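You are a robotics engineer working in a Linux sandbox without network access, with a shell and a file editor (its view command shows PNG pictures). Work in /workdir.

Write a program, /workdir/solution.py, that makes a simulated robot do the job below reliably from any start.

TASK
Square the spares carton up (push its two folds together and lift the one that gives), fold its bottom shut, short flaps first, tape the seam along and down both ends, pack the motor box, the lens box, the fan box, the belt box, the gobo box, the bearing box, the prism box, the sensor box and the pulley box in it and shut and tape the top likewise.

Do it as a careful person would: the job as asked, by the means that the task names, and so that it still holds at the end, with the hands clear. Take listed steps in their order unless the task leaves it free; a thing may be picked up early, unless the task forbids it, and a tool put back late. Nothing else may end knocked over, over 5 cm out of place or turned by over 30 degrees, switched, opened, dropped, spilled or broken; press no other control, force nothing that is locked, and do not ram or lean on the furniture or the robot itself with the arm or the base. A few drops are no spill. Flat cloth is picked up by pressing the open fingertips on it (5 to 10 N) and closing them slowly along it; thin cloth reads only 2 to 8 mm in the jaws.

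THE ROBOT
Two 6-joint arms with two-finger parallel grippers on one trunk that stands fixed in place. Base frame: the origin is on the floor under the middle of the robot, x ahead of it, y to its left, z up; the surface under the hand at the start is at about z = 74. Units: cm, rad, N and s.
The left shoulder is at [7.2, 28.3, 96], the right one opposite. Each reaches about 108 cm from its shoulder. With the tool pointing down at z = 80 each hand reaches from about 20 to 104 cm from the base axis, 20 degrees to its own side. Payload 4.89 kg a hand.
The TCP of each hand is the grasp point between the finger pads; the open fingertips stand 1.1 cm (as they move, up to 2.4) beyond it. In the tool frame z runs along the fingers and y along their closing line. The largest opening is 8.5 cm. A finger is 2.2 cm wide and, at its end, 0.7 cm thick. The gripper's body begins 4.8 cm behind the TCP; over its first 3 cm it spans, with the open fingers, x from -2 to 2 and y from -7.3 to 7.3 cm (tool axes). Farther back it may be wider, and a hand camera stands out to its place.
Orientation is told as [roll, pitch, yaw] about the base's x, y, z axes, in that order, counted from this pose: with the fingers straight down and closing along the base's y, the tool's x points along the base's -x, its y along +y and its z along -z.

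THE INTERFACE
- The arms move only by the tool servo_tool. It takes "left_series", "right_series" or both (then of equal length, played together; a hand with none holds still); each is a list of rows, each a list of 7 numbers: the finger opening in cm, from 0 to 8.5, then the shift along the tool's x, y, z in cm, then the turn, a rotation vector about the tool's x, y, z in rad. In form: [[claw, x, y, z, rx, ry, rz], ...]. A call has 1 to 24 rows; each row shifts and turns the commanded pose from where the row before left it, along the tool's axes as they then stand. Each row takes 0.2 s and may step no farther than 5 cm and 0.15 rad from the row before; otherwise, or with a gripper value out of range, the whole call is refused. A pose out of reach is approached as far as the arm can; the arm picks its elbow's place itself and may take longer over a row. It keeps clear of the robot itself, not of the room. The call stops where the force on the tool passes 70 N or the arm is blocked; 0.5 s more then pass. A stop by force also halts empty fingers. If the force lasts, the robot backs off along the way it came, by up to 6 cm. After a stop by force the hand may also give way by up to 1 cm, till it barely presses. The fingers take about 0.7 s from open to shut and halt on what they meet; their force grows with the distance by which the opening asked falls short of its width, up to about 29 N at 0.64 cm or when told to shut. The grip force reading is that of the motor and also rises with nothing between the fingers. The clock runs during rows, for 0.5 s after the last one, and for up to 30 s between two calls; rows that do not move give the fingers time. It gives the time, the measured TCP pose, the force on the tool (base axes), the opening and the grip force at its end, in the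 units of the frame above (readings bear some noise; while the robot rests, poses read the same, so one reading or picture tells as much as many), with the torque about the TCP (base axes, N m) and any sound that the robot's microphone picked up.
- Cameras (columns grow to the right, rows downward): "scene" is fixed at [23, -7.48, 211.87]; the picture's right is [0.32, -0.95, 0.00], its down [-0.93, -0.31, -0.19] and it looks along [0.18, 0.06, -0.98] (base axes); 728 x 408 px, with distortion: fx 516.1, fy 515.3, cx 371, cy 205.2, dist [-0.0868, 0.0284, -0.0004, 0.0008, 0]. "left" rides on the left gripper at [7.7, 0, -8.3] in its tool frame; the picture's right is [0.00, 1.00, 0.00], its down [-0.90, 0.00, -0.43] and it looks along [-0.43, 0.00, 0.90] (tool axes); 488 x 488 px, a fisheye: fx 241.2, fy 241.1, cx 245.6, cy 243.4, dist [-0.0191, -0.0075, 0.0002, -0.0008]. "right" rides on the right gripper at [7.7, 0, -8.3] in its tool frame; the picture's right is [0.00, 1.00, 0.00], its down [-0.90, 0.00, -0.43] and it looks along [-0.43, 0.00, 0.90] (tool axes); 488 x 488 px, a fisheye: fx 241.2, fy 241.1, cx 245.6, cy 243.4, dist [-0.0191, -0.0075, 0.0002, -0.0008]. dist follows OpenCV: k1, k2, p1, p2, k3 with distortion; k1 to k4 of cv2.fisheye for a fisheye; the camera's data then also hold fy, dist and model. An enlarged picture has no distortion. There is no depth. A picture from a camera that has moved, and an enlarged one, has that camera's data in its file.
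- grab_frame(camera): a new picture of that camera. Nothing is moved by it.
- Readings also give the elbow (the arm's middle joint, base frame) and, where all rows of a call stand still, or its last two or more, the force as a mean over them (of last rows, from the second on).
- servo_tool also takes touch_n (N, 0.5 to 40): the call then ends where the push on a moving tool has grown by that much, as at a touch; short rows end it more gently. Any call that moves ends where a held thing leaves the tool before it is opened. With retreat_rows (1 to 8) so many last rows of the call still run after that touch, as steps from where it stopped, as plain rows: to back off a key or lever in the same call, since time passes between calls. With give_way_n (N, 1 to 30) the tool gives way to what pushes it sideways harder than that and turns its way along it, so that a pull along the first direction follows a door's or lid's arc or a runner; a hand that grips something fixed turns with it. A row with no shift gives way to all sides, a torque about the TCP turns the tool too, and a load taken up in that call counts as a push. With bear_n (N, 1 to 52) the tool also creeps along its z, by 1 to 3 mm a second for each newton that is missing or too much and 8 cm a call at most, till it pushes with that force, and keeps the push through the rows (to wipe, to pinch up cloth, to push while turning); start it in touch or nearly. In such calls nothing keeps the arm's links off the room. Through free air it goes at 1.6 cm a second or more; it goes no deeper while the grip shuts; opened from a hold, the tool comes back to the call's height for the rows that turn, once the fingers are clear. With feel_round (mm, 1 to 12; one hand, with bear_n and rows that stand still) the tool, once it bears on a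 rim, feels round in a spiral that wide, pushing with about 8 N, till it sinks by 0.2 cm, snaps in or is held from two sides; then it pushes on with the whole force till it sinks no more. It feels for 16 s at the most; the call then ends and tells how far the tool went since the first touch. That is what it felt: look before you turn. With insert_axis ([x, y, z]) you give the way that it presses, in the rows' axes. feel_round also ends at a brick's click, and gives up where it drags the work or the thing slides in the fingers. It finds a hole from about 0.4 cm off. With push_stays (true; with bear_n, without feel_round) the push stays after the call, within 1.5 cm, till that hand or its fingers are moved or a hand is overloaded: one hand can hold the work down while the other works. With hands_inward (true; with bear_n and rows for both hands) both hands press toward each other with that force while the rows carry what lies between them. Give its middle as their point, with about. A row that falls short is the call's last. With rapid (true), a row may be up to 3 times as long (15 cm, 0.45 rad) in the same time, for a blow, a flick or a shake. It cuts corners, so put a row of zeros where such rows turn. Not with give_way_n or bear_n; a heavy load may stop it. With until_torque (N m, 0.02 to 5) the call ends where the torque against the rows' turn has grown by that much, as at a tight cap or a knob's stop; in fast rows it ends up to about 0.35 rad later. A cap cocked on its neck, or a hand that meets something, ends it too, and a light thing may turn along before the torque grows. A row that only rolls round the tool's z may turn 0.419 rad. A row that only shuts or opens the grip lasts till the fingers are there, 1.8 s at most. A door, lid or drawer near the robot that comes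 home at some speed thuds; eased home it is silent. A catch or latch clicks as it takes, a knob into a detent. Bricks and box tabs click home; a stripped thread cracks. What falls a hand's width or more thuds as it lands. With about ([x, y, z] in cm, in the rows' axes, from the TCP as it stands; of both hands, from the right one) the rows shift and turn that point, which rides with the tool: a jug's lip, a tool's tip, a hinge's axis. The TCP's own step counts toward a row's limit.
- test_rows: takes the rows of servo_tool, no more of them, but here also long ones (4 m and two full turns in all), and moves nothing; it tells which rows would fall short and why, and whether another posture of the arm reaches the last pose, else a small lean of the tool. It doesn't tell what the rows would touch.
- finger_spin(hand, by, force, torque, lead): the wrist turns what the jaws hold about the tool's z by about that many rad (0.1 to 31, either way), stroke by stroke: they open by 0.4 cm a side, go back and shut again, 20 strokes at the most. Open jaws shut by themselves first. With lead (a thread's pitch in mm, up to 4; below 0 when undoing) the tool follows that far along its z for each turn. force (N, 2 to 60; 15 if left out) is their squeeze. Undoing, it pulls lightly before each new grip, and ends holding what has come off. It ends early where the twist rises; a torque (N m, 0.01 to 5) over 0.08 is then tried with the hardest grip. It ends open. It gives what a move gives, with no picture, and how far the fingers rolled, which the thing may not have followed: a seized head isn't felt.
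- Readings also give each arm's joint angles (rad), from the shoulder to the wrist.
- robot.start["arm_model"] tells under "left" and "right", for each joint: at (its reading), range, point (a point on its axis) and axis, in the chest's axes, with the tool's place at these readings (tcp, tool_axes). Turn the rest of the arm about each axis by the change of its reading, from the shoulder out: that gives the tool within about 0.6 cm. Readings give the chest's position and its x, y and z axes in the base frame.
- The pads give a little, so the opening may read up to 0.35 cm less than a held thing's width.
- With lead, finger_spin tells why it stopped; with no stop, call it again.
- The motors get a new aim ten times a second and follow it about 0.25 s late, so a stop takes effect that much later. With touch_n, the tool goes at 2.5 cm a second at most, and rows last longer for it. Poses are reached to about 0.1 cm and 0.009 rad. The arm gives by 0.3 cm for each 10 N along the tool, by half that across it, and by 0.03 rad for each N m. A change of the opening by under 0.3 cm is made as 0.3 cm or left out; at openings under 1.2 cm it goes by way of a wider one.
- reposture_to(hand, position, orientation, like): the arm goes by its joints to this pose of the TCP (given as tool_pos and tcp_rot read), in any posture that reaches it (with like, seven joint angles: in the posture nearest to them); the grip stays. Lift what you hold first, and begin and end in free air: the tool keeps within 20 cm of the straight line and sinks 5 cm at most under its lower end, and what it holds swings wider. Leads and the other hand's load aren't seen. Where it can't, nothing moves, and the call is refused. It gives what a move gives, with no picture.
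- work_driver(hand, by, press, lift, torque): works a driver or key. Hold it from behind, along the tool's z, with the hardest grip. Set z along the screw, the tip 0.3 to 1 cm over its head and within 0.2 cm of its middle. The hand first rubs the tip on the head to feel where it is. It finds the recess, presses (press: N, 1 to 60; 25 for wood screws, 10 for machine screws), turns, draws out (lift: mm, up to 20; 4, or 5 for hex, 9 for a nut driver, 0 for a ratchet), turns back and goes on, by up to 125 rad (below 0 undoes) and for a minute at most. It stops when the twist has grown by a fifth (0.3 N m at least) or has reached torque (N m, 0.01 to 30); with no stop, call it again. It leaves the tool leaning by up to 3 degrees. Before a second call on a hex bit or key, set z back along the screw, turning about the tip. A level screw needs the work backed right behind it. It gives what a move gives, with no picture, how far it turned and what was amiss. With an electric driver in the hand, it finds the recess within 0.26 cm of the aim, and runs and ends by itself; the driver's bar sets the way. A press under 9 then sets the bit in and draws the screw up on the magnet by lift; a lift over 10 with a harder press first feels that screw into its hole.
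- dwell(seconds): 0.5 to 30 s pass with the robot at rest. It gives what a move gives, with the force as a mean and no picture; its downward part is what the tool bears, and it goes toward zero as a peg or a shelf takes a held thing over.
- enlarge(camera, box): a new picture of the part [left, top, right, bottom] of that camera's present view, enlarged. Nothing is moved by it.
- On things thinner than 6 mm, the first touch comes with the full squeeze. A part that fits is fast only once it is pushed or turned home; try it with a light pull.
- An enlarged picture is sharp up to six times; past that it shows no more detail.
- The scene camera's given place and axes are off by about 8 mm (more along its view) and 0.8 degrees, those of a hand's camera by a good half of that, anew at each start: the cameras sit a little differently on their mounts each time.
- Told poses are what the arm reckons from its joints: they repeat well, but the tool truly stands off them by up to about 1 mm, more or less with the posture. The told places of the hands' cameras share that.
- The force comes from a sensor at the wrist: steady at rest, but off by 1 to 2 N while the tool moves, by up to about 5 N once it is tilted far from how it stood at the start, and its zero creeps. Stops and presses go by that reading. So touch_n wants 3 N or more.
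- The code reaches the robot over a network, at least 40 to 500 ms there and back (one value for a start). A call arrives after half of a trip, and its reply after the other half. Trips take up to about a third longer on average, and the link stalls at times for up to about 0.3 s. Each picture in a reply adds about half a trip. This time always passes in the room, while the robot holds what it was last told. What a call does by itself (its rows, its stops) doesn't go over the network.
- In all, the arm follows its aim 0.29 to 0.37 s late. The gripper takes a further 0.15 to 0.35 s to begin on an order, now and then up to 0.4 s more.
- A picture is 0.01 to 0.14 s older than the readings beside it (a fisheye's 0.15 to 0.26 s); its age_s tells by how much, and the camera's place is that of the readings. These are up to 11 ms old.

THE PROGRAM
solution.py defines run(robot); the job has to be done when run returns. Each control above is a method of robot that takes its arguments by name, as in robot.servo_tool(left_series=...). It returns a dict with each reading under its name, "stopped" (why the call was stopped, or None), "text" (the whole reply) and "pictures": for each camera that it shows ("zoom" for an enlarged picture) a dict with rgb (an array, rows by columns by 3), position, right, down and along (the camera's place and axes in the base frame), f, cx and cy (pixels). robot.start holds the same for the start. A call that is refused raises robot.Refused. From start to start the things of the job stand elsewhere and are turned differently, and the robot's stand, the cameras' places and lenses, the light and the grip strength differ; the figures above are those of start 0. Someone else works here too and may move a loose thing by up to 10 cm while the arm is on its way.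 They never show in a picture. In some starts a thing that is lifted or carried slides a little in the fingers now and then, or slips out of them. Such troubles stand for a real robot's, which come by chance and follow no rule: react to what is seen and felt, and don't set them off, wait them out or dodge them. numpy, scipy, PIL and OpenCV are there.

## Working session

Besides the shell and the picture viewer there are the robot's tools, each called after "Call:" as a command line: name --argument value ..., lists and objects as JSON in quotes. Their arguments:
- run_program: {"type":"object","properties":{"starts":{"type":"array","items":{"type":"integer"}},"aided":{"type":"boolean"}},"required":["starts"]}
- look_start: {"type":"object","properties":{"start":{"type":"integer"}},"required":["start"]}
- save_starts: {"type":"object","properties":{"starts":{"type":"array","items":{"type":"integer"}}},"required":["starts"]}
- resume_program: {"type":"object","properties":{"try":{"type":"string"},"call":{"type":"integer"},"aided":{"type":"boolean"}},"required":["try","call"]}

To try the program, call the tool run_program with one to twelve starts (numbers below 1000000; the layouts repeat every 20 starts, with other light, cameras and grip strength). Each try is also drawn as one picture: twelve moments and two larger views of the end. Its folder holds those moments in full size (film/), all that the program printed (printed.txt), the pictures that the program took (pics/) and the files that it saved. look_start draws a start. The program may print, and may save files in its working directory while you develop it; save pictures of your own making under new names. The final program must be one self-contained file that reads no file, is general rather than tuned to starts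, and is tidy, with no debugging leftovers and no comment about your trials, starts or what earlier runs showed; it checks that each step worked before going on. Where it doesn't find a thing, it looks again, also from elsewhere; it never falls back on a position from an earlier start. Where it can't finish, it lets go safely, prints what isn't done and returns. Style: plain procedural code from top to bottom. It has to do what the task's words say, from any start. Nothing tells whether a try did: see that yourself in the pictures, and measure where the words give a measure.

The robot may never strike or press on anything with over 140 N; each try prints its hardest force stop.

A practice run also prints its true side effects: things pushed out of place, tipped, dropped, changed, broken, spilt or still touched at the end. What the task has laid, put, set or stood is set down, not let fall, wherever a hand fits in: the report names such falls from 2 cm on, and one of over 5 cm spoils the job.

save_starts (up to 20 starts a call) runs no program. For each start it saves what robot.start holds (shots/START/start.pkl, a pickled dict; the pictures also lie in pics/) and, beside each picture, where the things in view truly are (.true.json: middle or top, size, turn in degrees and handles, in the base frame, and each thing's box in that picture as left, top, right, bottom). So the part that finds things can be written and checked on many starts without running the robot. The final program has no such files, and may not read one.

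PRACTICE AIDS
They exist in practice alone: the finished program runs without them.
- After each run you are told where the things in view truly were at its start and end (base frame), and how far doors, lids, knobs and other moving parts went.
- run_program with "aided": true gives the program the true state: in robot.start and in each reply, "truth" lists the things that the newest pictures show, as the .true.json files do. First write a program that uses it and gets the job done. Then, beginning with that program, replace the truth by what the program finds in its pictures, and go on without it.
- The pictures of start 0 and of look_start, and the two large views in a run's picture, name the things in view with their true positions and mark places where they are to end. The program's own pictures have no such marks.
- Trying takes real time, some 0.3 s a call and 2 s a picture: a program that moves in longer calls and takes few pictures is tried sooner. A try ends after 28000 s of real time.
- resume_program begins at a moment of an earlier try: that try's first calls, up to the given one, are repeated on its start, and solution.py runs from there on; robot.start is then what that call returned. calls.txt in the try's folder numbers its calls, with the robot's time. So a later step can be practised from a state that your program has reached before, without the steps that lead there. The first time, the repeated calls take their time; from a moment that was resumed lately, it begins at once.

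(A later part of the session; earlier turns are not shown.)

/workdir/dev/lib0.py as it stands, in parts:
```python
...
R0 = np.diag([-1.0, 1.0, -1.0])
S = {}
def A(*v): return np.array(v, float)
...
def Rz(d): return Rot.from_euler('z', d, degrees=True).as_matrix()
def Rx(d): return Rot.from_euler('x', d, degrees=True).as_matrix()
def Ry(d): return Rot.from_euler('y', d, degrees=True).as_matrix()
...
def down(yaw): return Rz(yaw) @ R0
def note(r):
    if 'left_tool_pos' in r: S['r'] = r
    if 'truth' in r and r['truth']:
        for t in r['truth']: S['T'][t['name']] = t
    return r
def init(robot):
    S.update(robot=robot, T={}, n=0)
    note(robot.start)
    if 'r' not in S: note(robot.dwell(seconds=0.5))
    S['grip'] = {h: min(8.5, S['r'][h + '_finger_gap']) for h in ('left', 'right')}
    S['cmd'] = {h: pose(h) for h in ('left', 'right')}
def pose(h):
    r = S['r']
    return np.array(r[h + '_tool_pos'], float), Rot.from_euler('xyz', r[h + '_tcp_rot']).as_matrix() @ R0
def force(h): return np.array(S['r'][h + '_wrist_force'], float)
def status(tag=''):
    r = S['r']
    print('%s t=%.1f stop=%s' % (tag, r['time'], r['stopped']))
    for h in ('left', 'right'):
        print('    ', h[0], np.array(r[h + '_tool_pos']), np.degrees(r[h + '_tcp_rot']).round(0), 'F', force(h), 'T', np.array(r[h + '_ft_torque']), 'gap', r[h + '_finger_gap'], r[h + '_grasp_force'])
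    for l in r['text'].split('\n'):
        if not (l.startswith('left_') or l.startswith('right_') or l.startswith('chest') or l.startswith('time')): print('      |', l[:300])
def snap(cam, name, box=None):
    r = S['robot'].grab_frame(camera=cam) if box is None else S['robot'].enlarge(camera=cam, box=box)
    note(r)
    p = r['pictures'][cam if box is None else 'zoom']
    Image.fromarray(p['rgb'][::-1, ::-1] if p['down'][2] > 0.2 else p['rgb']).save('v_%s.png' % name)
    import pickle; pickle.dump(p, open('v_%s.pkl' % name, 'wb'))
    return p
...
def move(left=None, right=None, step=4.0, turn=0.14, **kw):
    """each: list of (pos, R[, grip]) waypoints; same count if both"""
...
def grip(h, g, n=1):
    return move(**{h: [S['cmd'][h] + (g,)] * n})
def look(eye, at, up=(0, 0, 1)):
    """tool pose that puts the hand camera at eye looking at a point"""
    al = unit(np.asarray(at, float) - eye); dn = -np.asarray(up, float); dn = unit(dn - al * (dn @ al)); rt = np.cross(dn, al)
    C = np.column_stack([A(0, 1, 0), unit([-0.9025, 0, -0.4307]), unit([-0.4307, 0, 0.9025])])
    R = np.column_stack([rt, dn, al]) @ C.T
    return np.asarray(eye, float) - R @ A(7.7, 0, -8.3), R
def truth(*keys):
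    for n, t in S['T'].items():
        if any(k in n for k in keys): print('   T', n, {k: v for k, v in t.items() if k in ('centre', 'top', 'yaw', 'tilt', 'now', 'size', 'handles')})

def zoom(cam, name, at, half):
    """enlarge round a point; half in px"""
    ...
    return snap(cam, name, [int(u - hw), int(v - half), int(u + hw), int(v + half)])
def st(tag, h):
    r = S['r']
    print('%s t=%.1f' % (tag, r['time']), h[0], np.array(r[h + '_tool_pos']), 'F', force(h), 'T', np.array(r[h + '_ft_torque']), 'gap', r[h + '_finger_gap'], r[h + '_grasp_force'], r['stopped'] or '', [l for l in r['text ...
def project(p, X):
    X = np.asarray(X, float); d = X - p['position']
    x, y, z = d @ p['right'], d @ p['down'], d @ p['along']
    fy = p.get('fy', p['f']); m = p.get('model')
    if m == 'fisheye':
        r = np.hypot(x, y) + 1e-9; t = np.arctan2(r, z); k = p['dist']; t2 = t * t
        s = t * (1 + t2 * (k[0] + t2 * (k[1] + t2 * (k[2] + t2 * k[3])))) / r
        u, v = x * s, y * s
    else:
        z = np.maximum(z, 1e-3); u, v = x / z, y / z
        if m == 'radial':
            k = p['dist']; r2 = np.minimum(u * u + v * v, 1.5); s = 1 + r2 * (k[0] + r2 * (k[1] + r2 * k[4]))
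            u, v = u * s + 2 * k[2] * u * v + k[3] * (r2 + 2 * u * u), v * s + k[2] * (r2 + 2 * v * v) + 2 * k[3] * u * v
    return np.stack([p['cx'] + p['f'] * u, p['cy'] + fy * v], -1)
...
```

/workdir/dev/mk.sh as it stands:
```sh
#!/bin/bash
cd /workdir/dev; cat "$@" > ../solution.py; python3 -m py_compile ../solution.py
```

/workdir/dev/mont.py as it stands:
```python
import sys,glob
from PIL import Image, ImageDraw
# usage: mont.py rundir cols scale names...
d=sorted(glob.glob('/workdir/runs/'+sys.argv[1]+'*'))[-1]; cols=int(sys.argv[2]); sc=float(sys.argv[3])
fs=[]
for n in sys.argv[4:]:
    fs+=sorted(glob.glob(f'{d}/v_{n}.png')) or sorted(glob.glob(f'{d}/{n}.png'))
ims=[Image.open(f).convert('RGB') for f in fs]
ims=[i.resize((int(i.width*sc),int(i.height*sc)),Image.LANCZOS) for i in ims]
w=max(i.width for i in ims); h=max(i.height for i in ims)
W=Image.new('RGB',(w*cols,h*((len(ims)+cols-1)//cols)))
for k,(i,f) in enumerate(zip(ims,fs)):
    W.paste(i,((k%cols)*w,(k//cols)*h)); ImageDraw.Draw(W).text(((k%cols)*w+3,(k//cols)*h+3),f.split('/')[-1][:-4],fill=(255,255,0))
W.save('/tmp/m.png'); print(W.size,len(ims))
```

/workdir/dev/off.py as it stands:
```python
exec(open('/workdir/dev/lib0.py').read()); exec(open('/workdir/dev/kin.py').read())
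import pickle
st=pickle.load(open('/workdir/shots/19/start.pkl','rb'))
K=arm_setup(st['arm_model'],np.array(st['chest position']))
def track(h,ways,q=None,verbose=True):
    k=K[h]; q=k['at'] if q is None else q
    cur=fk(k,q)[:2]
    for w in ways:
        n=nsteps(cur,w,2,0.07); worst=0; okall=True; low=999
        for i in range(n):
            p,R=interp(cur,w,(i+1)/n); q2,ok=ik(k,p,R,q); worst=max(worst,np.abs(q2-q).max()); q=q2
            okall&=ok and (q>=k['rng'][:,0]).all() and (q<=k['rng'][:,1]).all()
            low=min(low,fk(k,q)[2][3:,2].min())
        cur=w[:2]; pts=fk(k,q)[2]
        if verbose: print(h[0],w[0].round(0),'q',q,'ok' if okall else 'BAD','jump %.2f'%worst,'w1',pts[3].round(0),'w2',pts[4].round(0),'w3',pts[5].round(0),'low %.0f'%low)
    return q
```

View /tmp/m.png

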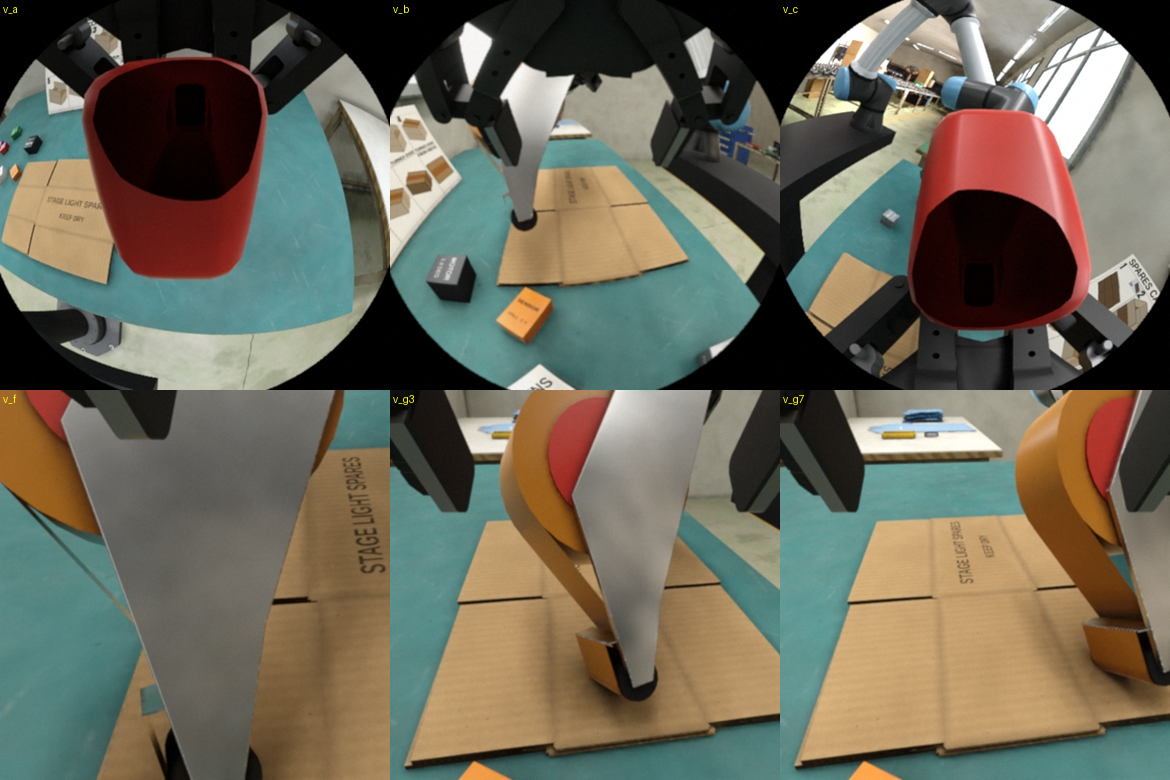

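```bash
cd /workdir/dev; python3 - <<'E'
s=open('lib0.py').read()
s=s.replace("S = {}\n","S = {}\nimport builtins\ndef print(*a):\n    with open('log.txt', 'a') as f: builtins.print(*a, file=f)\n")
i=s.index('def st(tag, h)'); j=s.index('def project')
s=s[:i]+'''def st(tag, h):
    r = S['r']
    print('%s #%d' % (tag, S['n']), h[0], np.array(r[h + '_tool_pos']), 'F', force(h), 'T', np.array(r[h + '_ft_torque']), 'gap', r[h + '_finger_gap'], r[h + '_grasp_force'], (r['stopped'] or '')[:70], [l[:150] for l in r['text'].split('\\n') if not (l.startswith('left') or l.startswith('right') or l.startswith('chest') or l.startswith('time') or l.startswith('stopped'))] or '')
'''+s[j:]
s=s.replace("def note(r):\n","def note(r):\n    S['n'] += 1\n").replace("T={}, n=0","T={}, n=-1")
s=s.replace("('centre', 'top', 'yaw', 'tilt', 'now', 'size', 'handles')","('centre', 'top', 'yaw', 'tilt', 'now')")
open('lib0.py','w').write(s)
E
sed -i 's/^import pickle$/import pickle; del print/' off.py
cat > gun0.py <<'E'
GRIP=A(-4.5,-1.6,-0.3); ROLLER=A(14.15,-5.05,0)
def gunR(ang,yaw=0,roll=90): return Rz(yaw)@Ry(ang)@Rx(roll)
def gunpose(roller,ang,yaw=0,roll=90):
    Rg=gunR(ang,yaw,roll)
    return roller+Rg@(GRIP-ROLLER),Rg@R0
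def gun_low(Rg):
    a=abs(Rg[2,2]); return 2.9*a+1.2*np.sqrt(max(0,1-a*a))
def take_gun():
    G=S['T']['red tape gun']; c=np.array(G['centre']); Rg=Rz(G['yaw'])
    g=c+Rg@GRIP
    move(right=[(g+A(0,0,8),down(G['yaw']),6),(g,down(G['yaw']))]); st('down','right')
    grip('right',0); st('grip','right')
    ro=c+Rg@ROLLER
    W=[]
    for t in np.linspace(0,1,13)[1:]:
        yaw=G['yaw']*(1-t)
        W.append(gunpose(A(ro[0],ro[1],74+gun_low(gunR(60*t,yaw,90*t))+0.1*t),60*t,yaw,90*t))
    for i in range(0,12,3):
        move(right=W[i:i+3],turn=0.08); st('raise','right'); truth('gun')
    return A(ro[0],ro[1],75.3)
E
cat > e2.py <<'E'
def run(robot):
    init(robot)
    ro=take_gun()
    move(left=look(A(44,0,92),A(46,-22,76),up=(0,0,-1))); st('look','left')
    move(right=[gunpose(ro+A(0,0,6),60),gunpose(A(55,-22,80),60)],step=2,turn=0.08); st('over','right')
    zoom('left','a',A(55,-22,80),110); truth('gun')
    move(right=gunpose(A(55,-22,74),60),step=0.3,touch_n=5); st('touch','right')
    zoom('left','b',A(55,-22,77),60); truth('gun')
    p,R=S['cmd']['right']
    move(right=(p+A(0,0,-0.3),R)); st('press','right')
    for i in range(8):
        p,R=S['cmd']['right']
        move(right=(p+A(-2,0,0),R),step=0.5); st('pull','right')
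        if i%2: zoom('left','g%d'%i,A(47,-22,77),110); truth('gun','spares carton back wall')
E
./mk.sh lib0.py gun0.py e2.py
```

```text
(no output)
```

Call:
run_program --starts '[19]' --aided true

```text
start 19: the program ran to its end; ended at 42 s after 24 calls; force stops 0; side effects: sp gun is still touched; picture: runs/005_start19/film.png
truly, at the start (base frame, cm): spares carton middle [46.0, -19.5, 74.2], turned -90.0 degrees; motor box middle [63.8, -8.2, 75.8], turned 93.0 degrees; spares carton inside top [41.8, -19.5, 81.8], turned -90.0 degrees; lens box middle [52.9, 4.3, 75.6], turned -136.0 degrees; fan box middle [52.9, 23.9, 75.2], turned -29.0 degrees; belt box middle [44.8, 22.1, 75.1], turned -86.0 degrees; gobo box middle [66.6, 22.2, 75.0], turned -56.0 degrees; bearing box middle [64.6, 14.4, 75.4], turned -59.0 degrees; prism box middle [71.6, 11.0, 75.5], turned 34.0 degrees; sensor box middle [54.4, -4.4, 75.0], turned 147.0 degrees; pulley box middle [38.0, 5.6, 75.3], turned 80.0 degrees; spares carton back top flap middle [54.6, -34.5, 75.1], turned to 0.0 degrees (shut 90.0, open 0.0); red tape gun middle [49.9, -56.8, 76.9], turned 5.0 degrees; spares carton back wall middle [46.0, -34.5, 75.1], turned to 178.0 degrees (shut 90.0, open 0.0); spares carton back bottom flap middle [37.4, -34.5, 75.1], turned to 0.0 degrees (shut 90.0, open 0.0); spares carton front top flap middle [54.6, -19.5, 74.2], turned to 0.0 degrees (shut 90.0, open 0.0)
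truly, at the end (base frame, cm): spares carton middle [46.0, -19.5, 74.2], turned -90.0 degrees; motor box middle [63.8, -8.2, 75.8], turned 93.0 degrees; spares carton inside top [41.8, -19.5, 81.8], turned -90.0 degrees; lens box middle [52.9, 4.3, 75.6], turned -136.0 degrees; fan box middle [52.9, 23.9, 75.2], turned -29.0 degrees; belt box middle [44.8, 22.1, 75.1], turned -86.0 degrees; gobo box middle [66.6, 22.2, 75.0], turned -56.0 degrees; bearing box middle [64.6, 14.4, 75.4], turned -59.0 degrees; prism box middle [71.6, 11.0, 75.5], turned 34.0 degrees; sensor box middle [54.4, -4.4, 75.0], turned 147.0 degrees; pulley box middle [38.0, 5.6, 75.3], turned 80.0 degrees; red tape gun middle [36.6, -21.4, 91.1], turned 10.0 degrees; spares carton left wall middle [46.0, -16.0, 74.8], turned to 2.0 degrees (shut 90.0, open 0.0); spares carton left bottom flap middle [37.8, -16.0, 74.8], turned to 0.4 degrees (shut 90.0, open 0.0); spares carton left top flap middle [54.2, -16.0, 74.8], turned to 0.3 degrees (shut 90.0, open 0.0); spares carton front bottom flap middle [37.4, -19.5, 74.2], turned to 0.0 degrees (shut 90.0, open 0.0)
truly, parts that move: spares carton back top flap turns from 90 (shut) to 0 (open) degrees: 0 at the start, 0 to 0 on the way, 0 at the end; spares carton back wall turns from 90 (shut) to 0 (open) degrees: 178 at the start, 178 to 178 on the way, 178 at the end; spares carton back bottom flap turns from 90 (shut) to 0 (open) degrees: 0 at the start, 0 to 0 on the way, 0 at the end; spares carton front top flap turns from 90 (shut) to 0 (open) degrees: 0 at the start, 0 to 0 on the way, 0 at the end; spares carton front bottom flap turns from 90 (shut) to 0 (open) degrees: 0 at the start, 0 to 0 on the way, 0 at the end; spares carton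 left wall turns from 90 (shut) to 0 (open) degrees: 2 at the start, 2 to 2 on the way, 2 at the end; spares carton left bottom flap turns from 90 (shut) to 0 (open) degrees: 0 at the start, 0 to 0.4 on the way, 0.4 at the end; spares carton left top flap turns from 90 (shut) to 0 (open) degrees: 0 at the start, 0 to 0.5 on the way, 0.3 at the end
```

```bash
cd /workdir/dev; cat ../runs/005*/log.txt | cut -c1-200; python3 mont.py 005 3 0.8 a b g?
```

```text
down #1 r [ 45.54 -58.73  76.69] F [-0.4  0.3  0.2] T [-0.04 -0.04  0.01] gap 6.05 0.0  
grip #2 r [ 45.53 -58.76  76.83] F [-2.1 -0.3  4.5] T [-0.04 -0.05 -0.04] gap 2.21 22.6  
raise #3 r [ 46.52 -58.45  83.05] F [-2.5 -0.9 -2.4] T [-0.17 -0.18 -0.24] gap 2.21 23.3  
   T red tape gun {'centre': [50.9, -56.6, 82.5], 'yaw': 4.0, 'tilt': 27}
raise #4 r [ 49.31 -58.59  88.06] F [-1.3  0.1 -2.2] T [-0.12 -0.1  -0.14] gap 2.21 23.1  
   T red tape gun {'centre': [53.8, -57.0, 86.7], 'yaw': 5.0, 'tilt': 54}
raise #5 r [ 53.4  -59.23  91.37] F [-2.  -0.4 -3.8] T [ 0.14  0.08 -0.29] gap 2.21 22.7  
   T red tape gun {'centre': [57.7, -58.2, 89.1], 'yaw': 8.0, 'tilt': 78}
raise #6 r [ 58.07 -60.32  93.21] F [-1.7  0.8 -4.8] T [ 0.21  0.15 -0.27] gap 2.21 22.8  
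   T red tape gun {'centre': [61.9, -60.0, 90.0], 'yaw': 10.0, 'tilt': 94}
look #7 l [ 45.03 -10.74  88.39] F [-0.5 -1.3  0. ] T [ 0.17 -0.07  0.07] gap 8.53 0.1  
over #8 r [ 48.68 -21.67  97.89] F [-2.   0.3 -5.5] T [ 0.24  0.2  -0.29] gap 2.21 22.9  
   T red tape gun {'centre': [52.5, -21.4, 94.7], 'yaw': 10.0, 'tilt': 94}
touch #10 r [ 48.67 -21.65  94.33] F [-1.4  0.2 -3.8] T [ 0.16  0.15 -0.2 ] gap 2.21 22.7 stopped in row 14 (right hand): the force on the tool changed by as mu 
   T red tape gun {'centre': [52.5, -21.3, 91.2], 'yaw': 10.0, 'tilt': 94}
press #12 r [ 48.65 -21.67  94.22] F [-2.9  0.6  2.7] T [ 0.24 -0.18 -0.3 ] gap 2.21 23.1  
pull #13 r [ 46.69 -21.65  94.12] F [-1.9  0.8  1.4] T [ 0.15 -0.35 -0.4 ] gap 2.21 23.1  
pull #14 r [ 44.71 -21.67  94.18] F [-1.   0.6  1.1] T [ 0.2  -0.35 -0.22] gap 2.21 23.0  
   T red tape gun {'centre': [48.6, -21.4, 91.1], 'yaw': 10.0, 'tilt': 94}
   T spares carton back wall {'centre': [46.0, -34.5, 75.1], 'now': 178.0}
pull #16 r [ 42.72 -21.66  94.2 ] F [-1.5  1.2  0.1] T [ 0.22 -0.25 -0.3 ] gap 2.21 23.1  
pull #17 r [ 40.74 -21.66  94.18] F [-0.8  0.4  0.3] T [ 0.18 -0.3  -0.22] gap 2.21 22.5  
   T red tape gun {'centre': [44.6, -21.4, 91.1], 'yaw': 10.0, 'tilt': 94}
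   T spares carton back wall {'centre': [46.0, -34.5, 75.1], 'now': 178.0}
pull #19 r [ 38.69 -21.72  94.12] F [-0.3  0.5  1.6] T [ 0.38 -0.44 -0.12] gap 2.21 22.8  
pull #20 r [ 36.78 -21.68  94.19] F [-0.7  0.9  0.8] T [ 0.29 -0.32 -0.14] gap 2.21 22.7  
   T red tape gun {'centre': [40.7, -21.4, 91.1], 'yaw': 10.0, 'tilt': 94}
   T spares carton back wall {'centre': [46.0, -34.5, 75.1], 'now': 178.0}
pull #22 r [ 34.78 -21.68  94.19] F [-1.3  0.1  1.1] T [ 0.14 -0.31 -0.25] gap 2.21 22.7  
pull #23 r [ 32.75 -21.7   94.19] F [-0.6  0.9 -1.2] T [ 0.29 -0.2  -0.17] gap 2.21 22.3  
   T red tape gun {'centre': [36.6, -21.4, 91.1], 'yaw': 10.0, 'tilt': 94}
   T spares carton back wall {'centre': [46.0, -34.5, 75.1], 'now': 178.0}
(1170, 780) 6
```

View /tmp/m.png

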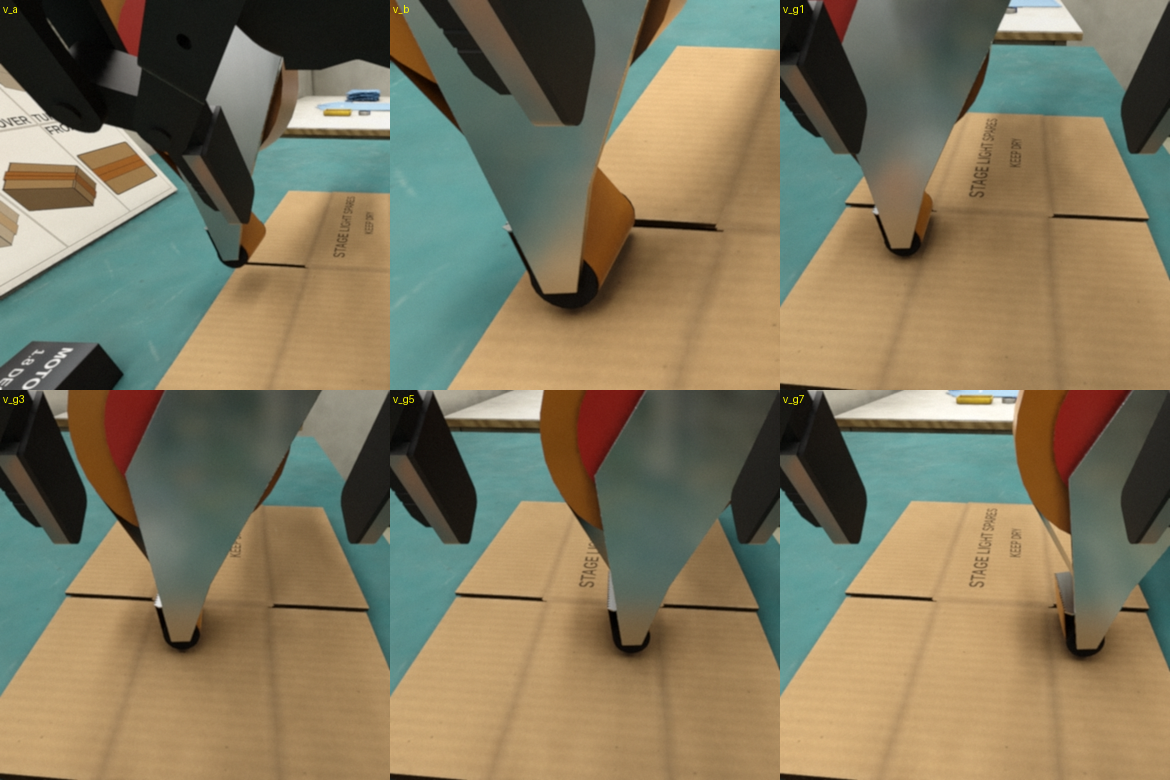

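```bash
cd /workdir/dev; cat > gun0.py <<'E'
GRIP=A(-4.5,-1.6,-0.3); ROLLER=A(14.15,-5.05,0)
GH={'R':R0.copy(),'p':GRIP.copy()}   # tool pose in the gun's frame
def gunR(ang,yaw=0,roll=90): return Rz(yaw)@Ry(ang)@Rx(roll)
def gunpose(roller,ang,yaw=0,roll=90):
    Rg=gunR(ang,yaw,roll)
    return roller+Rg@(GH['p']-ROLLER),Rg@GH['R']
def gun_low(Rg):
    a=abs(Rg[2,2]); return 2.9*a+1.2*np.sqrt(max(0,1-a*a))
def gun_true():
    from scipy.optimize import least_squares
    G=S['T']['red tape gun']; P,R=pose('right'); c=np.array(G['centre']); hd=np.array(G['handles'][0])
    def res(v):
        Rg=R@R0.T@Rot.from_rotvec(np.radians(v[3:])).as_matrix()
        dy=(np.degrees(np.arctan2(Rg[1,0],Rg[0,0]))-G['yaw']+180)%360-180
        return np.r_[(v[:3]-c)/.04,(v[:3]+Rg@A(-9.4,-1.65,0)-hd)/.05,(np.degrees(np.arccos(Rg[2,2]))-G['tilt'])/.3,dy*np.hypot(Rg[0,0],Rg[1,0])/.3,v[3]/1,v[5]/2]
    v=least_squares(res,np.r_[c,0,0,0]).x
    Rg=R@R0.T@Rot.from_rotvec(np.radians(v[3:])).as_matrix()
    print('   gun slip',v[3:],'grip at',Rg.T@(P-v[:3]),'roller',v[:3]+Rg@ROLLER)
    return v[:3],Rg
def gun_fix():
    c,Rg=gun_true(); P,R=pose('right')
    GH['R']=Rg.T@R; GH['p']=Rg.T@(P-c)
def take_gun():
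    G=S['T']['red tape gun']; c=np.array(G['centre']); Rg=Rz(G['yaw'])
    g=c+Rg@GRIP
    move(right=[(g+A(0,0,8),down(G['yaw']),6),(g,down(G['yaw']))]); st('down','right')
    grip('right',0); st('grip','right')
    ro=c+Rg@ROLLER
    W=[]
    for t in np.linspace(0,1,13)[1:]:
        yaw=G['yaw']*(1-t)
        W.append(gunpose(A(ro[0],ro[1],74+gun_low(gunR(60*t,yaw,90*t))-0.3),60*t,yaw,90*t))
    for i in range(0,12,3):
        move(right=W[i:i+3],turn=0.08); st('raise','right'); gun_true()
    return A(ro[0],ro[1],75.3)
E
cat > e2.py <<'E'
def run(robot):
    init(robot)
    ro=take_gun()
    move(left=look(A(40,-2,96),A(46,-32,76),up=(0,0,-1))); st('look','left')
    move(right=[gunpose(ro+A(0,0,6),60),gunpose(A(55,-32,80),60)],step=2,turn=0.08); st('over','right')
    zoom('left','a',A(55,-32,80),110); gun_fix()
    for k,ang in enumerate([60,30,90]):
        move(right=gunpose(A(55,-32,77.5),ang),step=2,turn=0.08); st('over','right'); gun_true()
        move(right=gunpose(A(55,-32,74),ang),step=0.3,touch_n=4); st('touch','right')
        p,R=S['cmd']['right']
        move(right=(p+A(0,0,-0.5),R)); st('press','right'); gun_true()
        robot.dwell(seconds=1); S['n']+=1
        for i in range(4):
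            p,R=S['cmd']['right']
            move(right=(p+A(-3,0,0),R),step=0.5); st('pull','right')
        zoom('left','g%d'%k,A(49,-32,77),80); gun_true()
        move(right=(S['cmd']['right'][0]+A(0,0,2),R),step=0.5); st('up','right')
        zoom('left','h%d'%k,A(49,-32,77),80)
E
./mk.sh lib0.py gun0.py e2.py
```

```text
(no output)
```

Call:
run_program --starts '[19]' --aided true

```text
start 19: the program ran to its end; ended at 72 s after 42 calls; force stops 0; side effects: sp gun is still touched; picture: runs/006_start19/film.png
truly, at the start (base frame, cm): spares carton middle [46.0, -19.5, 74.2], turned -90.0 degrees; motor box middle [63.8, -8.2, 75.8], turned 93.0 degrees; spares carton inside top [41.8, -19.5, 81.8], turned -90.0 degrees; lens box middle [52.9, 4.3, 75.6], turned -136.0 degrees; fan box middle [52.9, 23.9, 75.2], turned -29.0 degrees; belt box middle [44.8, 22.1, 75.1], turned -86.0 degrees; gobo box middle [66.6, 22.2, 75.0], turned -56.0 degrees; bearing box middle [64.6, 14.4, 75.4], turned -59.0 degrees; prism box middle [71.6, 11.0, 75.5], turned 34.0 degrees; sensor box middle [54.4, -4.4, 75.0], turned 147.0 degrees; pulley box middle [38.0, 5.6, 75.3], turned 80.0 degrees; spares carton back top flap middle [54.6, -34.5, 75.1], turned to 0.0 degrees (shut 90.0, open 0.0); red tape gun middle [49.9, -56.8, 76.9], turned 5.0 degrees; spares carton back wall middle [46.0, -34.5, 75.1], turned to 178.0 degrees (shut 90.0, open 0.0); spares carton back bottom flap middle [37.4, -34.5, 75.1], turned to 0.0 degrees (shut 90.0, open 0.0); spares carton front top flap middle [54.6, -19.5, 74.2], turned to 0.0 degrees (shut 90.0, open 0.0)
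truly, at the end (base frame, cm): spares carton middle [34.1, -18.1, 74.2], turned -96.0 degrees; motor box middle [63.8, -8.2, 75.8], turned 93.0 degrees; spares carton inside top [29.9, -17.7, 81.8], turned -96.0 degrees; lens box middle [52.9, 4.3, 75.6], turned -136.0 degrees; fan box middle [52.9, 23.9, 75.2], turned -29.0 degrees; belt box middle [44.8, 22.1, 75.1], turned -86.0 degrees; gobo box middle [66.6, 22.2, 75.0], turned -56.0 degrees; bearing box middle [64.6, 14.4, 75.4], turned -59.0 degrees; prism box middle [71.6, 11.0, 75.5], turned 34.0 degrees; sensor box middle [54.4, -4.4, 75.0], turned 147.0 degrees; pulley box middle [38.0, 5.6, 75.3], turned 80.0 degrees; red tape gun middle [51.4, -30.8, 90.9], turned 84.0 degrees; spares carton left top flap middle [42.7, -15.5, 74.8], turned to 0.0 degrees (shut 90.0, open 0.0); spares carton left wall middle [34.5, -14.6, 74.8], turned to 2.0 degrees (shut 90.0, open 0.0); spares carton front top flap middle [42.7, -19.1, 74.2], turned to 0.1 degrees (shut 90.0, open 0.0); spares carton back top flap middle [41.0, -34.0, 75.1], turned to 0.6 degrees (shut 90.0, open 0.0)
truly, parts that move: spares carton back top flap turns from 90 (shut) to 0 (open) degrees: 0 at the start, 0 to 0.6 on the way, 0.6 at the end; spares carton back wall turns from 90 (shut) to 0 (open) degrees: 178 at the start, 178 to 178 on the way, 178 at the end; spares carton back bottom flap turns from 90 (shut) to 0 (open) degrees: 0 at the start, 0 to 0 on the way, 0 at the end; spares carton front top flap turns from 90 (shut) to 0 (open) degrees: 0 at the start, 0 to 0.1 on the way, 0.1 at the end; spares carton front bottom flap turns from 90 (shut) to 0 (open) degrees: 0 at the start, 0 to 0.1 on the way, 0.1 at the end; spares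 carton left wall turns from 90 (shut) to 0 (open) degrees: 2 at the start, 2 to 2 on the way, 2 at the end; spares carton left bottom flap turns from 90 (shut) to 0 (open) degrees: 0 at the start, 0 to 0 on the way, 0 at the end; spares carton left top flap turns from 90 (shut) to 0 (open) degrees: 0 at the start, 0 to 0 on the way, 0 at the end
```

```bash
cd /workdir/dev; cat ../runs/006*/log.txt | cut -c1-120; python3 mont.py 006 3 0.8 g? h?
```

```text
down #1 r [ 45.56 -58.77  76.72] F [ 0.   0.  -0.1] T [0.   0.01 0.01] gap 6.05 0.0  
grip #2 r [ 45.56 -58.77  76.79] F [-1.3  0.6  3.8] T [-0.02 -0.11 -0.08] gap 2.21 22.6  
raise #3 r [ 46.45 -58.44  82.67] F [-1.8  0.3 -2.9] T [-0.12 -0.17 -0.08] gap 2.21 23.3  
   gun slip [-0.51 -0.45 -0.11] grip at [-4.44 -1.71 -0.05] roller [ 64.27 -60.56  76.79]
raise #4 r [ 49.33 -58.63  87.73] F [-1.6 -0.2 -2.8] T [-0.11 -0.09 -0.21] gap 2.21 23.1  
   gun slip [-0.51  1.83  0.6 ] grip at [-4.57 -1.69 -0.13] roller [ 64.34 -60.    76.13]
raise #5 r [ 53.41 -59.28  90.99] F [-1.7 -0.1 -0.5] T [ 0.17 -0.25 -0.24] gap 2.21 22.7  
   gun slip [-0.01  2.17  0.34] grip at [-4.58 -1.69 -0.05] roller [ 64.48 -59.65  75.51]
raise #6 r [ 58.06 -60.29  92.93] F [-2.6  1.1  5. ] T [ 0.18 -0.39 -0.25] gap 2.21 22.8  
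   gun slip [-1.07  1.63  0.64] grip at [-4.57 -1.71 -0.12] roller [ 64.9  -59.81  75.19]
look #7 l [ 42.11 -12.72  92.93] F [-0.5 -1.3 -0.2] T [ 0.17 -0.07  0.08] gap 8.53 0.1  
over #8 r [ 48.7  -31.65  97.87] F [-2.2 -0.2 -4.8] T [ 0.16  0.2  -0.33] gap 2.21 22.9  
   gun slip [-0.77  2.61  0.57] grip at [-4.55 -1.65 -0.1 ] roller [ 55.19 -30.85  80.02]
over #10 r [ 48.65 -31.83  95.39] F [-2.   1.5 -4.3] T [ 0.11  0.18 -0.29] gap 2.21 22.6  
   gun slip [-0.53  2.36  0.59] grip at [-4.56 -1.71 -0.17] roller [ 55.08 -31.99  77.51]
touch #11 r [ 48.65 -31.85  94.36] F [-2.   0.  -5.3] T [ 0.26  0.15 -0.32] gap 2.21 23.1 stopped in row 6 (right hand):
press #12 r [ 48.63 -31.83  94.09] F [-3.1  0.   7.8] T [ 0.37 -0.46 -0.27] gap 2.21 22.6  
   gun slip [-0.55  2.22  1.12] grip at [-4.54 -1.65 -0.17] roller [ 55.52 -31.99  76.38]
pull #14 r [ 45.67 -31.84  93.96] F [-0.9  0.6  4.2] T [ 0.41 -0.72 -0.32] gap 2.24 22.7  
pull #15 r [ 42.59 -31.89  93.9 ] F [-0.6  0.   4.7] T [ 0.35 -0.77 -0.28] gap 2.24 23.1  
pull #16 r [ 39.66 -31.87  93.88] F [-0.7  0.4  4.5] T [ 0.31 -0.75 -0.32] gap 2.24 22.9  
pull #17 r [ 36.61 -31.89  93.83] F [-0.2  0.2  4. ] T [ 0.31 -0.65 -0.21] gap 2.28 22.9  
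   gun slip [-0.65  2.48  2.53] grip at [-4.51 -1.66 -0.11] roller [ 44.14 -31.99  76.42]
up #19 r [ 36.6  -31.9   95.69] F [-1.4  0.1 -5.3] T [ 0.22  0.17 -0.22] gap 2.21 23.2  
over #21 r [ 40.47 -31.96  89.6 ] F [-2.   0.3 -4.4] T [ 0.09  0.26 -0.3 ] gap 2.21 23.1  
   gun slip [-0.44  4.21  0.28] grip at [-4.64 -1.66 -0.14] roller [ 54.98 -31.57  77.19]
touch #22 r [ 40.49 -31.99  88.62] F [-1.7  0.1 -4.3] T [ 0.22  0.12 -0.28] gap 2.21 23.2 stopped in row 6 (right hand):
press #23 r [ 40.47 -31.99  88.22] F [-2.8  0.6  0.6] T [ 0.28 -0.55 -0.33] gap 2.21 22.7  
   gun slip [-0.14  3.54  1.23] grip at [-4.59 -1.71 -0.15] roller [ 55.48 -31.83  76.51]
pull #25 r [ 37.5  -31.94  88.24] F [-1.   0.5 -0.3] T [ 0.29 -0.57 -0.23] gap 2.21 22.5  
pull #26 r [ 34.53 -31.97  88.17] F [-0.8  0.2  0.5] T [ 0.2  -0.61 -0.25] gap 2.21 23.0  
pull #27 r [ 32.33 -31.84  88.26] F [25.7  5.2  3. ] T [ 0.19 -0.49 -0.36] gap 2.28 22.3  ['the right upper arm leant on
pull #28 r [ 32.32 -31.85  88.25] F [25.1  5.   2.8] T [ 0.16 -0.48 -0.32] gap 2.28 23.0  ['the right upper arm leant on
   gun slip [-0.2  13.5   3.13] grip at [-6.   -1.7  -0.27] roller [ 48.77 -28.58  76.59]
up #30 r [ 32.31 -31.86  88.25] F [25.8  3.4  2.4] T [ 0.13 -0.48 -0.35] gap 2.28 21.7  ['the right upper arm leant on s
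over #32 r [ 61.49 -31.86  94.98] F [-5.3 -0.2 31.8] T [ 0.59 -0.96 -0.33] gap 3.16 22.7  ['the right upper arm leant on
   gun slip [-2.01 11.27 20.57] grip at [-5.91 -1.7  -0.24] roller [ 65.79 -28.88  75.32]
touch #33 r [ 61.54 -31.88  95.  ] F [-1.2  1.1  8.6] T [ 0.5   0.42 -0.33] gap 2.28 22.4 stopped in row 2 (right hand):
press #34 r [ 61.58 -31.95  94.98] F [ 0.6 -1.4 18.7] T [ 0.42  0.38 -0.26] gap 2.24 22.8  ['hardest press of base, trun
   gun slip [ 0.34 11.51 -1.67] grip at [-5.75 -1.66 -0.18] roller [ 57.99 -28.7   75.39]
pull #36 r [ 58.67 -31.87  94.93] F [ 1.7 -0.2 20.4] T [ 0.65  0.2  -0.32] gap 2.21 22.5  ['hardest press of base, trunk
pull #37 r [ 55.66 -31.8   94.93] F [ 0.8  0.7 20.3] T [ 0.72  0.21 -0.45] gap 2.21 23.2  ['hardest press of base, trunk
pull #38 r [ 52.64 -31.82  94.86] F [ 0.8  0.6 18. ] T [ 0.7   0.18 -0.43] gap 2.21 22.2  ['hardest press of base, trunk
pull #39 r [ 49.67 -31.8   94.82] F [ 1.4 -0.1 18.1] T [ 0.69  0.14 -0.37] gap 2.21 22.9  ['hardest press of base, trunk
   gun slip [ 0.34 13.97 -0.2 ] grip at [-5.56 -1.69 -0.18] roller [ 46.75 -27.53  75.5 ]
up #41 r [ 49.57 -31.79  96.35] F [-2.1  0.  -5.3] T [ 0.19  0.05 -0.34] gap 2.21 22.8  ['hardest press of base, trunk o
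(1170, 780) 6
```

View /tmp/m.png

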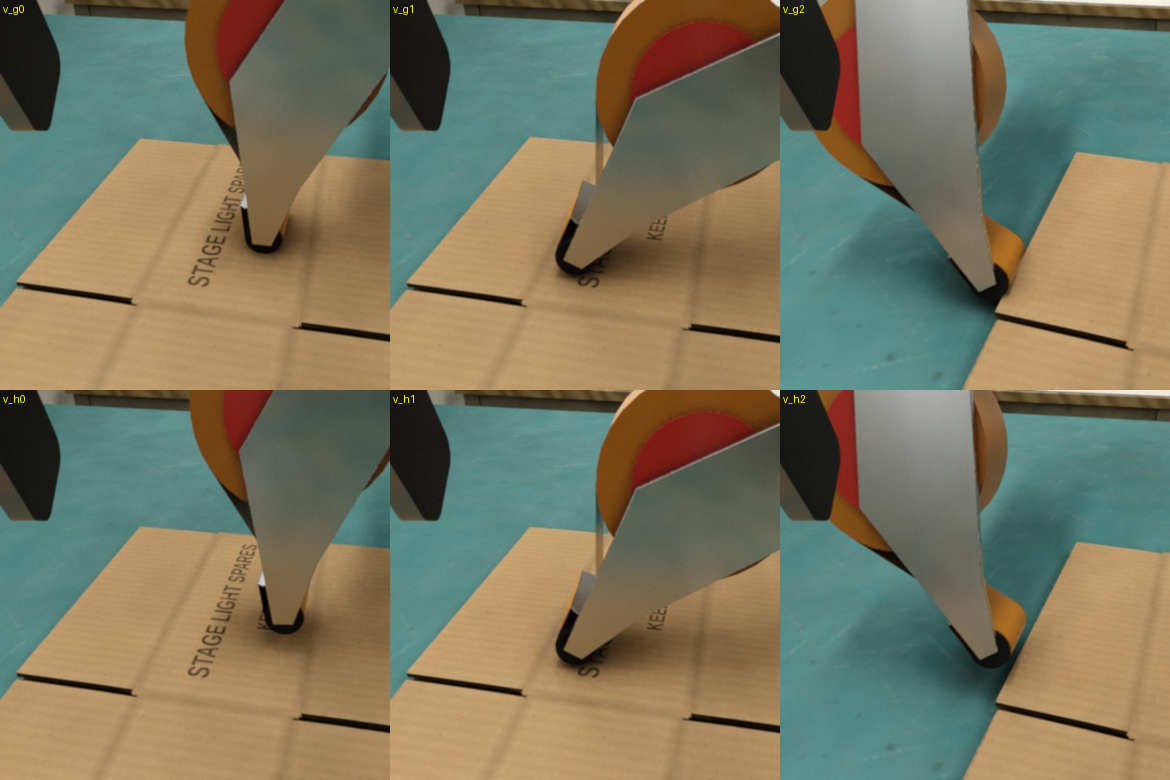

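```bash
cd /workdir/dev; grep -o "\['.*" ../runs/006*/log.txt | sed -n '1p;4p;7p'
cat > e3.py <<'E'
def ang(): 
    return ' '.join('%s=%.0f'%(''.join(w[0] for w in n.split()[2:]),t['now']) for n,t in sorted(S['T'].items()) if 'now' in t)
def see(name):
    S['T']={}; snap('scene',name); c=S['T'].get('spares carton',{}); print('  ',name,c.get('centre'),c.get('yaw'),c.get('tilt'),ang())
def run(robot):
    init(robot)
    C=np.array(S['T']['spares carton']['centre']); x=C[0]; yl=C[1]+11; yh=C[1]-11
    # closed fingers, camera outward
    RL=down(-90); RR=Rx(20)@down(90)
    move(left=[(A(x,yl+1.6,90),RL,0),(A(x,yl+1.6,78),RL)],right=[(A(x,yh-17,90),RR,0),(A(x,yh-17.5,78),RR)]); status('over')
    move(left=(A(x,yl+1.6,74),RL),step=0.5,touch_n=4); st('tl','left')
    move(left=(S['cmd']['left'][0]+A(0,0,0.15),RL))
    move(right=(A(x,yh-17.5,74),RR),step=0.5,touch_n=4); st('tr','right')
    z0=S['cmd']['right'][0][2]+0.15
    move(right=(A(x,yh-17.5,z0),RR))
    see('a')
    move(right=(A(x,yh-13,z0),RR),step=0.3,touch_n=8); st('push','right'); st('push','left')
    see('b'); snap('right','br'); snap('left','bl')
    p=S['cmd']['right'][0]
    for a in (10,20,35,50,65,80,90):
        q=p+A(0,15*(1-np.cos(np.radians(a))),15*np.sin(np.radians(a))*0.85)
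        move(right=(q,RR),step=0.5); st('arc%d'%a,'right'); st('   ','left'); see('c%d'%a)
    move(right=(q+A(0,-5,0),RR),step=1); see('d')
E
./mk.sh lib0.py e3.py
```

```text
['the right upper arm leant on something, up to 36 N', 'hardest press of base, trunk or arm so far: 32 N']
['the right upper arm leant on something, up to 25 N', 'hardest press of base, trunk or arm so far: 32 N']
['hardest press of base, trunk or arm so far: 32 N']
```

Call:
run_program --starts '[12]' --aided true

```text
start 12: the program ran to its end; ended at 42 s after 26 calls; force stops 0; side effects: none; picture: runs/007_start12/film.png
truly, at the start (base frame, cm): spares carton middle [46.0, -19.5, 74.2], turned -90.0 degrees; motor box middle [73.1, 5.6, 75.8], turned 128.0 degrees; spares carton inside top [41.8, -19.5, 81.8], turned -90.0 degrees; lens box middle [52.8, -1.6, 75.6], turned -79.0 degrees; fan box middle [47.3, 10.0, 75.2], turned 33.0 degrees; belt box middle [65.6, 8.5, 75.1], turned -13.0 degrees; gobo box middle [58.6, 6.6, 75.0], turned -166.0 degrees; bearing box middle [73.2, 19.5, 75.4], turned -28.0 degrees; prism box middle [57.6, 20.1, 75.5], turned 23.0 degrees; sensor box middle [39.0, 3.4, 75.0], turned -43.0 degrees; pulley box middle [37.6, -3.7, 75.3], turned 112.0 degrees; spares carton back top flap middle [54.6, -34.5, 75.1], turned to 0.0 degrees (shut 90.0, open 0.0); spares carton back wall middle [46.0, -34.5, 75.1], turned to 178.0 degrees (shut 90.0, open 0.0); red tape gun middle [51.9, -54.2, 76.9], turned 30.0 degrees; spares carton back bottom flap middle [37.4, -34.5, 75.1], turned to 0.0 degrees (shut 90.0, open 0.0); spares carton front top flap middle [54.6, -19.5, 74.2], turned to 0.0 degrees (shut 90.0, open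 0.0)
truly, at the end (base frame, cm): spares carton middle [46.0, -19.3, 74.2], turned -90.0 degrees; motor box middle [73.1, 5.6, 75.8], turned 128.0 degrees; spares carton inside top [41.8, -19.3, 81.8], turned -90.0 degrees; lens box middle [52.8, -1.6, 75.6], turned -79.0 degrees; fan box middle [47.3, 10.0, 75.2], turned 33.0 degrees; belt box middle [65.6, 8.5, 75.1], turned -13.0 degrees; gobo box middle [58.6, 6.6, 75.0], turned -166.0 degrees; bearing box middle [73.2, 19.5, 75.4], turned -28.0 degrees; sensor box middle [39.0, 3.4, 75.0], turned -43.0 degrees; pulley box middle [37.6, -3.7, 75.3], turned 112.0 degrees; spares carton left wall middle [46.0, -15.8, 74.8], turned to 2.0 degrees (shut 90.0, open 0.0); spares carton left top flap middle [54.2, -15.8, 74.8], turned to 0.0 degrees (shut 90.0, open 0.0); spares carton left bottom flap middle [37.7, -15.8, 74.8], turned to 0.0 degrees (shut 90.0, open 0.0); spares carton back wall middle [46.0, -34.3, 75.1], turned to 178.0 degrees (shut 90.0, open 0.0); spares carton front top flap middle [54.6, -19.3, 74.2], turned to -0.0 degrees (shut 90.0, open 0.0); spares carton front bottom flap middle [37.4, -19.3, 74.2], turned to -0.0 degrees (shut 90.0, open 0.0)
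truly, parts that move: spares carton back top flap turns from 90 (shut) to 0 (open) degrees: 0 at the start, 0 to 0 on the way, 0 at the end; spares carton back wall turns from 90 (shut) to 0 (open) degrees: 178 at the start, 178 to 178 on the way, 178 at the end; spares carton back bottom flap turns from 90 (shut) to 0 (open) degrees: 0 at the start, 0 to 0 on the way, 0 at the end; spares carton front top flap turns from 90 (shut) to 0 (open) degrees: 0 at the start, 0 to 0 on the way, -0 at the end; spares carton left wall turns from 90 (shut) to 0 (open) degrees: 2 at the start, 2 to 2 on the way, 2 at the end; spares carton left top flap turns from 90 (shut) to 0 (open) degrees: 0 at the start, 0 to 0 on the way, 0 at the end; spares carton left bottom flap turns from 90 (shut) to 0 (open) degrees: 0 at the start, 0 to 0 on the way, 0 at the end; spares carton right wall turns from 90 (shut) to 0 (open) degrees: 2 at the start, 2 to 2 on the way, 2 at the end
```

```bash
cd /workdir/dev; cat ../runs/007*/log.txt | cut -c1-150; python3 mont.py 007 3 0.65 a br bl c20 c65 d
```

```text
over t=4.1 stop=None
     l [46.02 -6.95 78.07] [ -0.   0. -90.] F [-0.2  0.4  0. ] T [-0.06 -0.04 -0.01] gap 0.0 19.8
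     r [ 46.03 -48.    77.99] [  0. -20.  90.] F [-0.2  0.3  1. ] T [-0.13 -0.04  0.01] gap 0.0 18.3
      | left joints allow a turn about the tool's z of: [2.094, -3.84]
      | right joints allow a turn about the tool's z of: [5.236, -0.698]
tl #2 l [46.02 -6.96 76.37] F [0.  0.3 0. ] T [-0.07 -0.01  0.02] gap 0.0 20.5 stopped in row 6 (left hand): the force on the tool changed by as much 
tr #4 r [ 45.93 -47.94  77.01] F [-2.3  1.2  1.7] T [-0.1  -0.12  0.01] gap 0.0 17.9 stopped in row 4 (right hand): the force on the tool changed by a
   a [46.0, -19.5, 74.2] -90.0 0 bw=178 lbf=0 ltf=0 lw=2
push #7 r [ 46.09 -45.07  77.36] F [-1.2  1.6  3.2] T [ 0.05 -0.1  -0.05] gap 0.0 15.3 stopped in row 13 (right hand): the force on the tool changed b
push #7 l [46.01 -6.9  76.54] F [-0.5 -0.3  0.2] T [ 0.02 -0.05  0.01] gap 0.0 20.6 stopped in row 13 (right hand): the force on the tool changed by a
   b [46.0, -19.3, 74.6] -90.0 2 bw=178 lbf=0 ltf=0 lw=2
arc10 #11 r [ 46.04 -44.87  79.43] F [-0.4 -0.3  0.1] T [-0.01 -0.06 -0.04] gap 0.0 18.6  
    #11 l [46.02 -6.92 76.53] F [ 0.   0.1 -0.2] T [-0.02  0.01  0.  ] gap 0.0 19.9  
   c10 [46.0, -19.3, 74.2] -90.0 0 bw=178 lw=2 rbf=0 rtf=0 rw=2
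arc20 #13 r [ 46.07 -44.19  81.61] F [-0.8 -0.2 -0.6] T [ 0.02 -0.11 -0.03] gap 0.0 18.2  
    #13 l [46.02 -6.92 76.54] F [-0.1 -0.1  0.1] T [0. 0. 0.] gap 0.0 20.3  
   c20 [46.0, -19.3, 74.2] -90.0 0 bw=178 lbf=0 ltf=0 lw=2 rw=2
arc35 #15 r [ 46.04 -42.38  84.52] F [-1.  -0.1 -0.1] T [-0.03 -0.13 -0.03] gap 0.0 18.0  
    #15 l [46.02 -6.91 76.53] F [ 0.  -0.2 -0.1] T [0.01 0.01 0.  ] gap 0.0 20.5  
   c35 [46.0, -19.3, 74.2] -90.0 0 bw=178 lbf=0 ltf=0 lw=2 rbf=0 rw=2
arc50 #17 r [ 46.03 -39.71  87.06] F [-0.3 -0.3  0.1] T [-0.01 -0.04  0.01] gap 0.0 18.5  
    #17 l [46.02 -6.91 76.53] F [ 0.2  0.1 -0.4] T [-0.03  0.03  0.01] gap 0.0 20.8  
   c50 [46.0, -19.3, 74.2] -90.0 0 bw=178 lbf=0 ltf=0 lw=2 rbf=0 rw=2
arc65 #19 r [ 46.03 -36.44  88.81] F [-1.  -0.6 -0.9] T [ 0.07 -0.14 -0.03] gap 0.0 17.9  
    #19 l [46.02 -6.91 76.54] F [-0.1 -0.2 -0.1] T [ 0.02 -0.01  0.  ] gap 0.0 20.1  
   c65 [46.0, -19.3, 74.2] -90.0 0 bw=178 ftf=-0 lbf=0 ltf=0 lw=2 rw=2
arc80 #21 r [ 46.02 -32.73  89.8 ] F [-0.5  0.2 -0.1] T [-0.06 -0.07 -0.03] gap 0.0 17.7  
    #21 l [46.02 -6.91 76.54] F [ 0.  -0.3 -0.1] T [0.02 0.02 0.  ] gap 0.0 20.4  
   c80 [46.0, -19.3, 74.2] -90.0 0 bw=178 fbf=-0 ftf=-0 lbf=0 ltf=0 lw=2
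arc90 #23 r [ 46.05 -30.05  89.97] F [-0.5 -0.3  0.3] T [-0.02 -0.08 -0.02] gap 0.0 18.2  
    #23 l [46.02 -6.91 76.54] F [-0.2 -0.1 -0.1] T [ 0.   -0.02 -0.01] gap 0.0 19.7  
   c90 [46.0, -19.3, 74.2] -90.0 0 bw=178 fbf=-0 ftf=-0 lbf=0 ltf=0 lw=2
   d [46.0, -19.3, 74.2] -90.0 0 bw=178 fbf=-0 ftf=-0 lbf=0 ltf=0 lw=2
(1419, 634) 6
```

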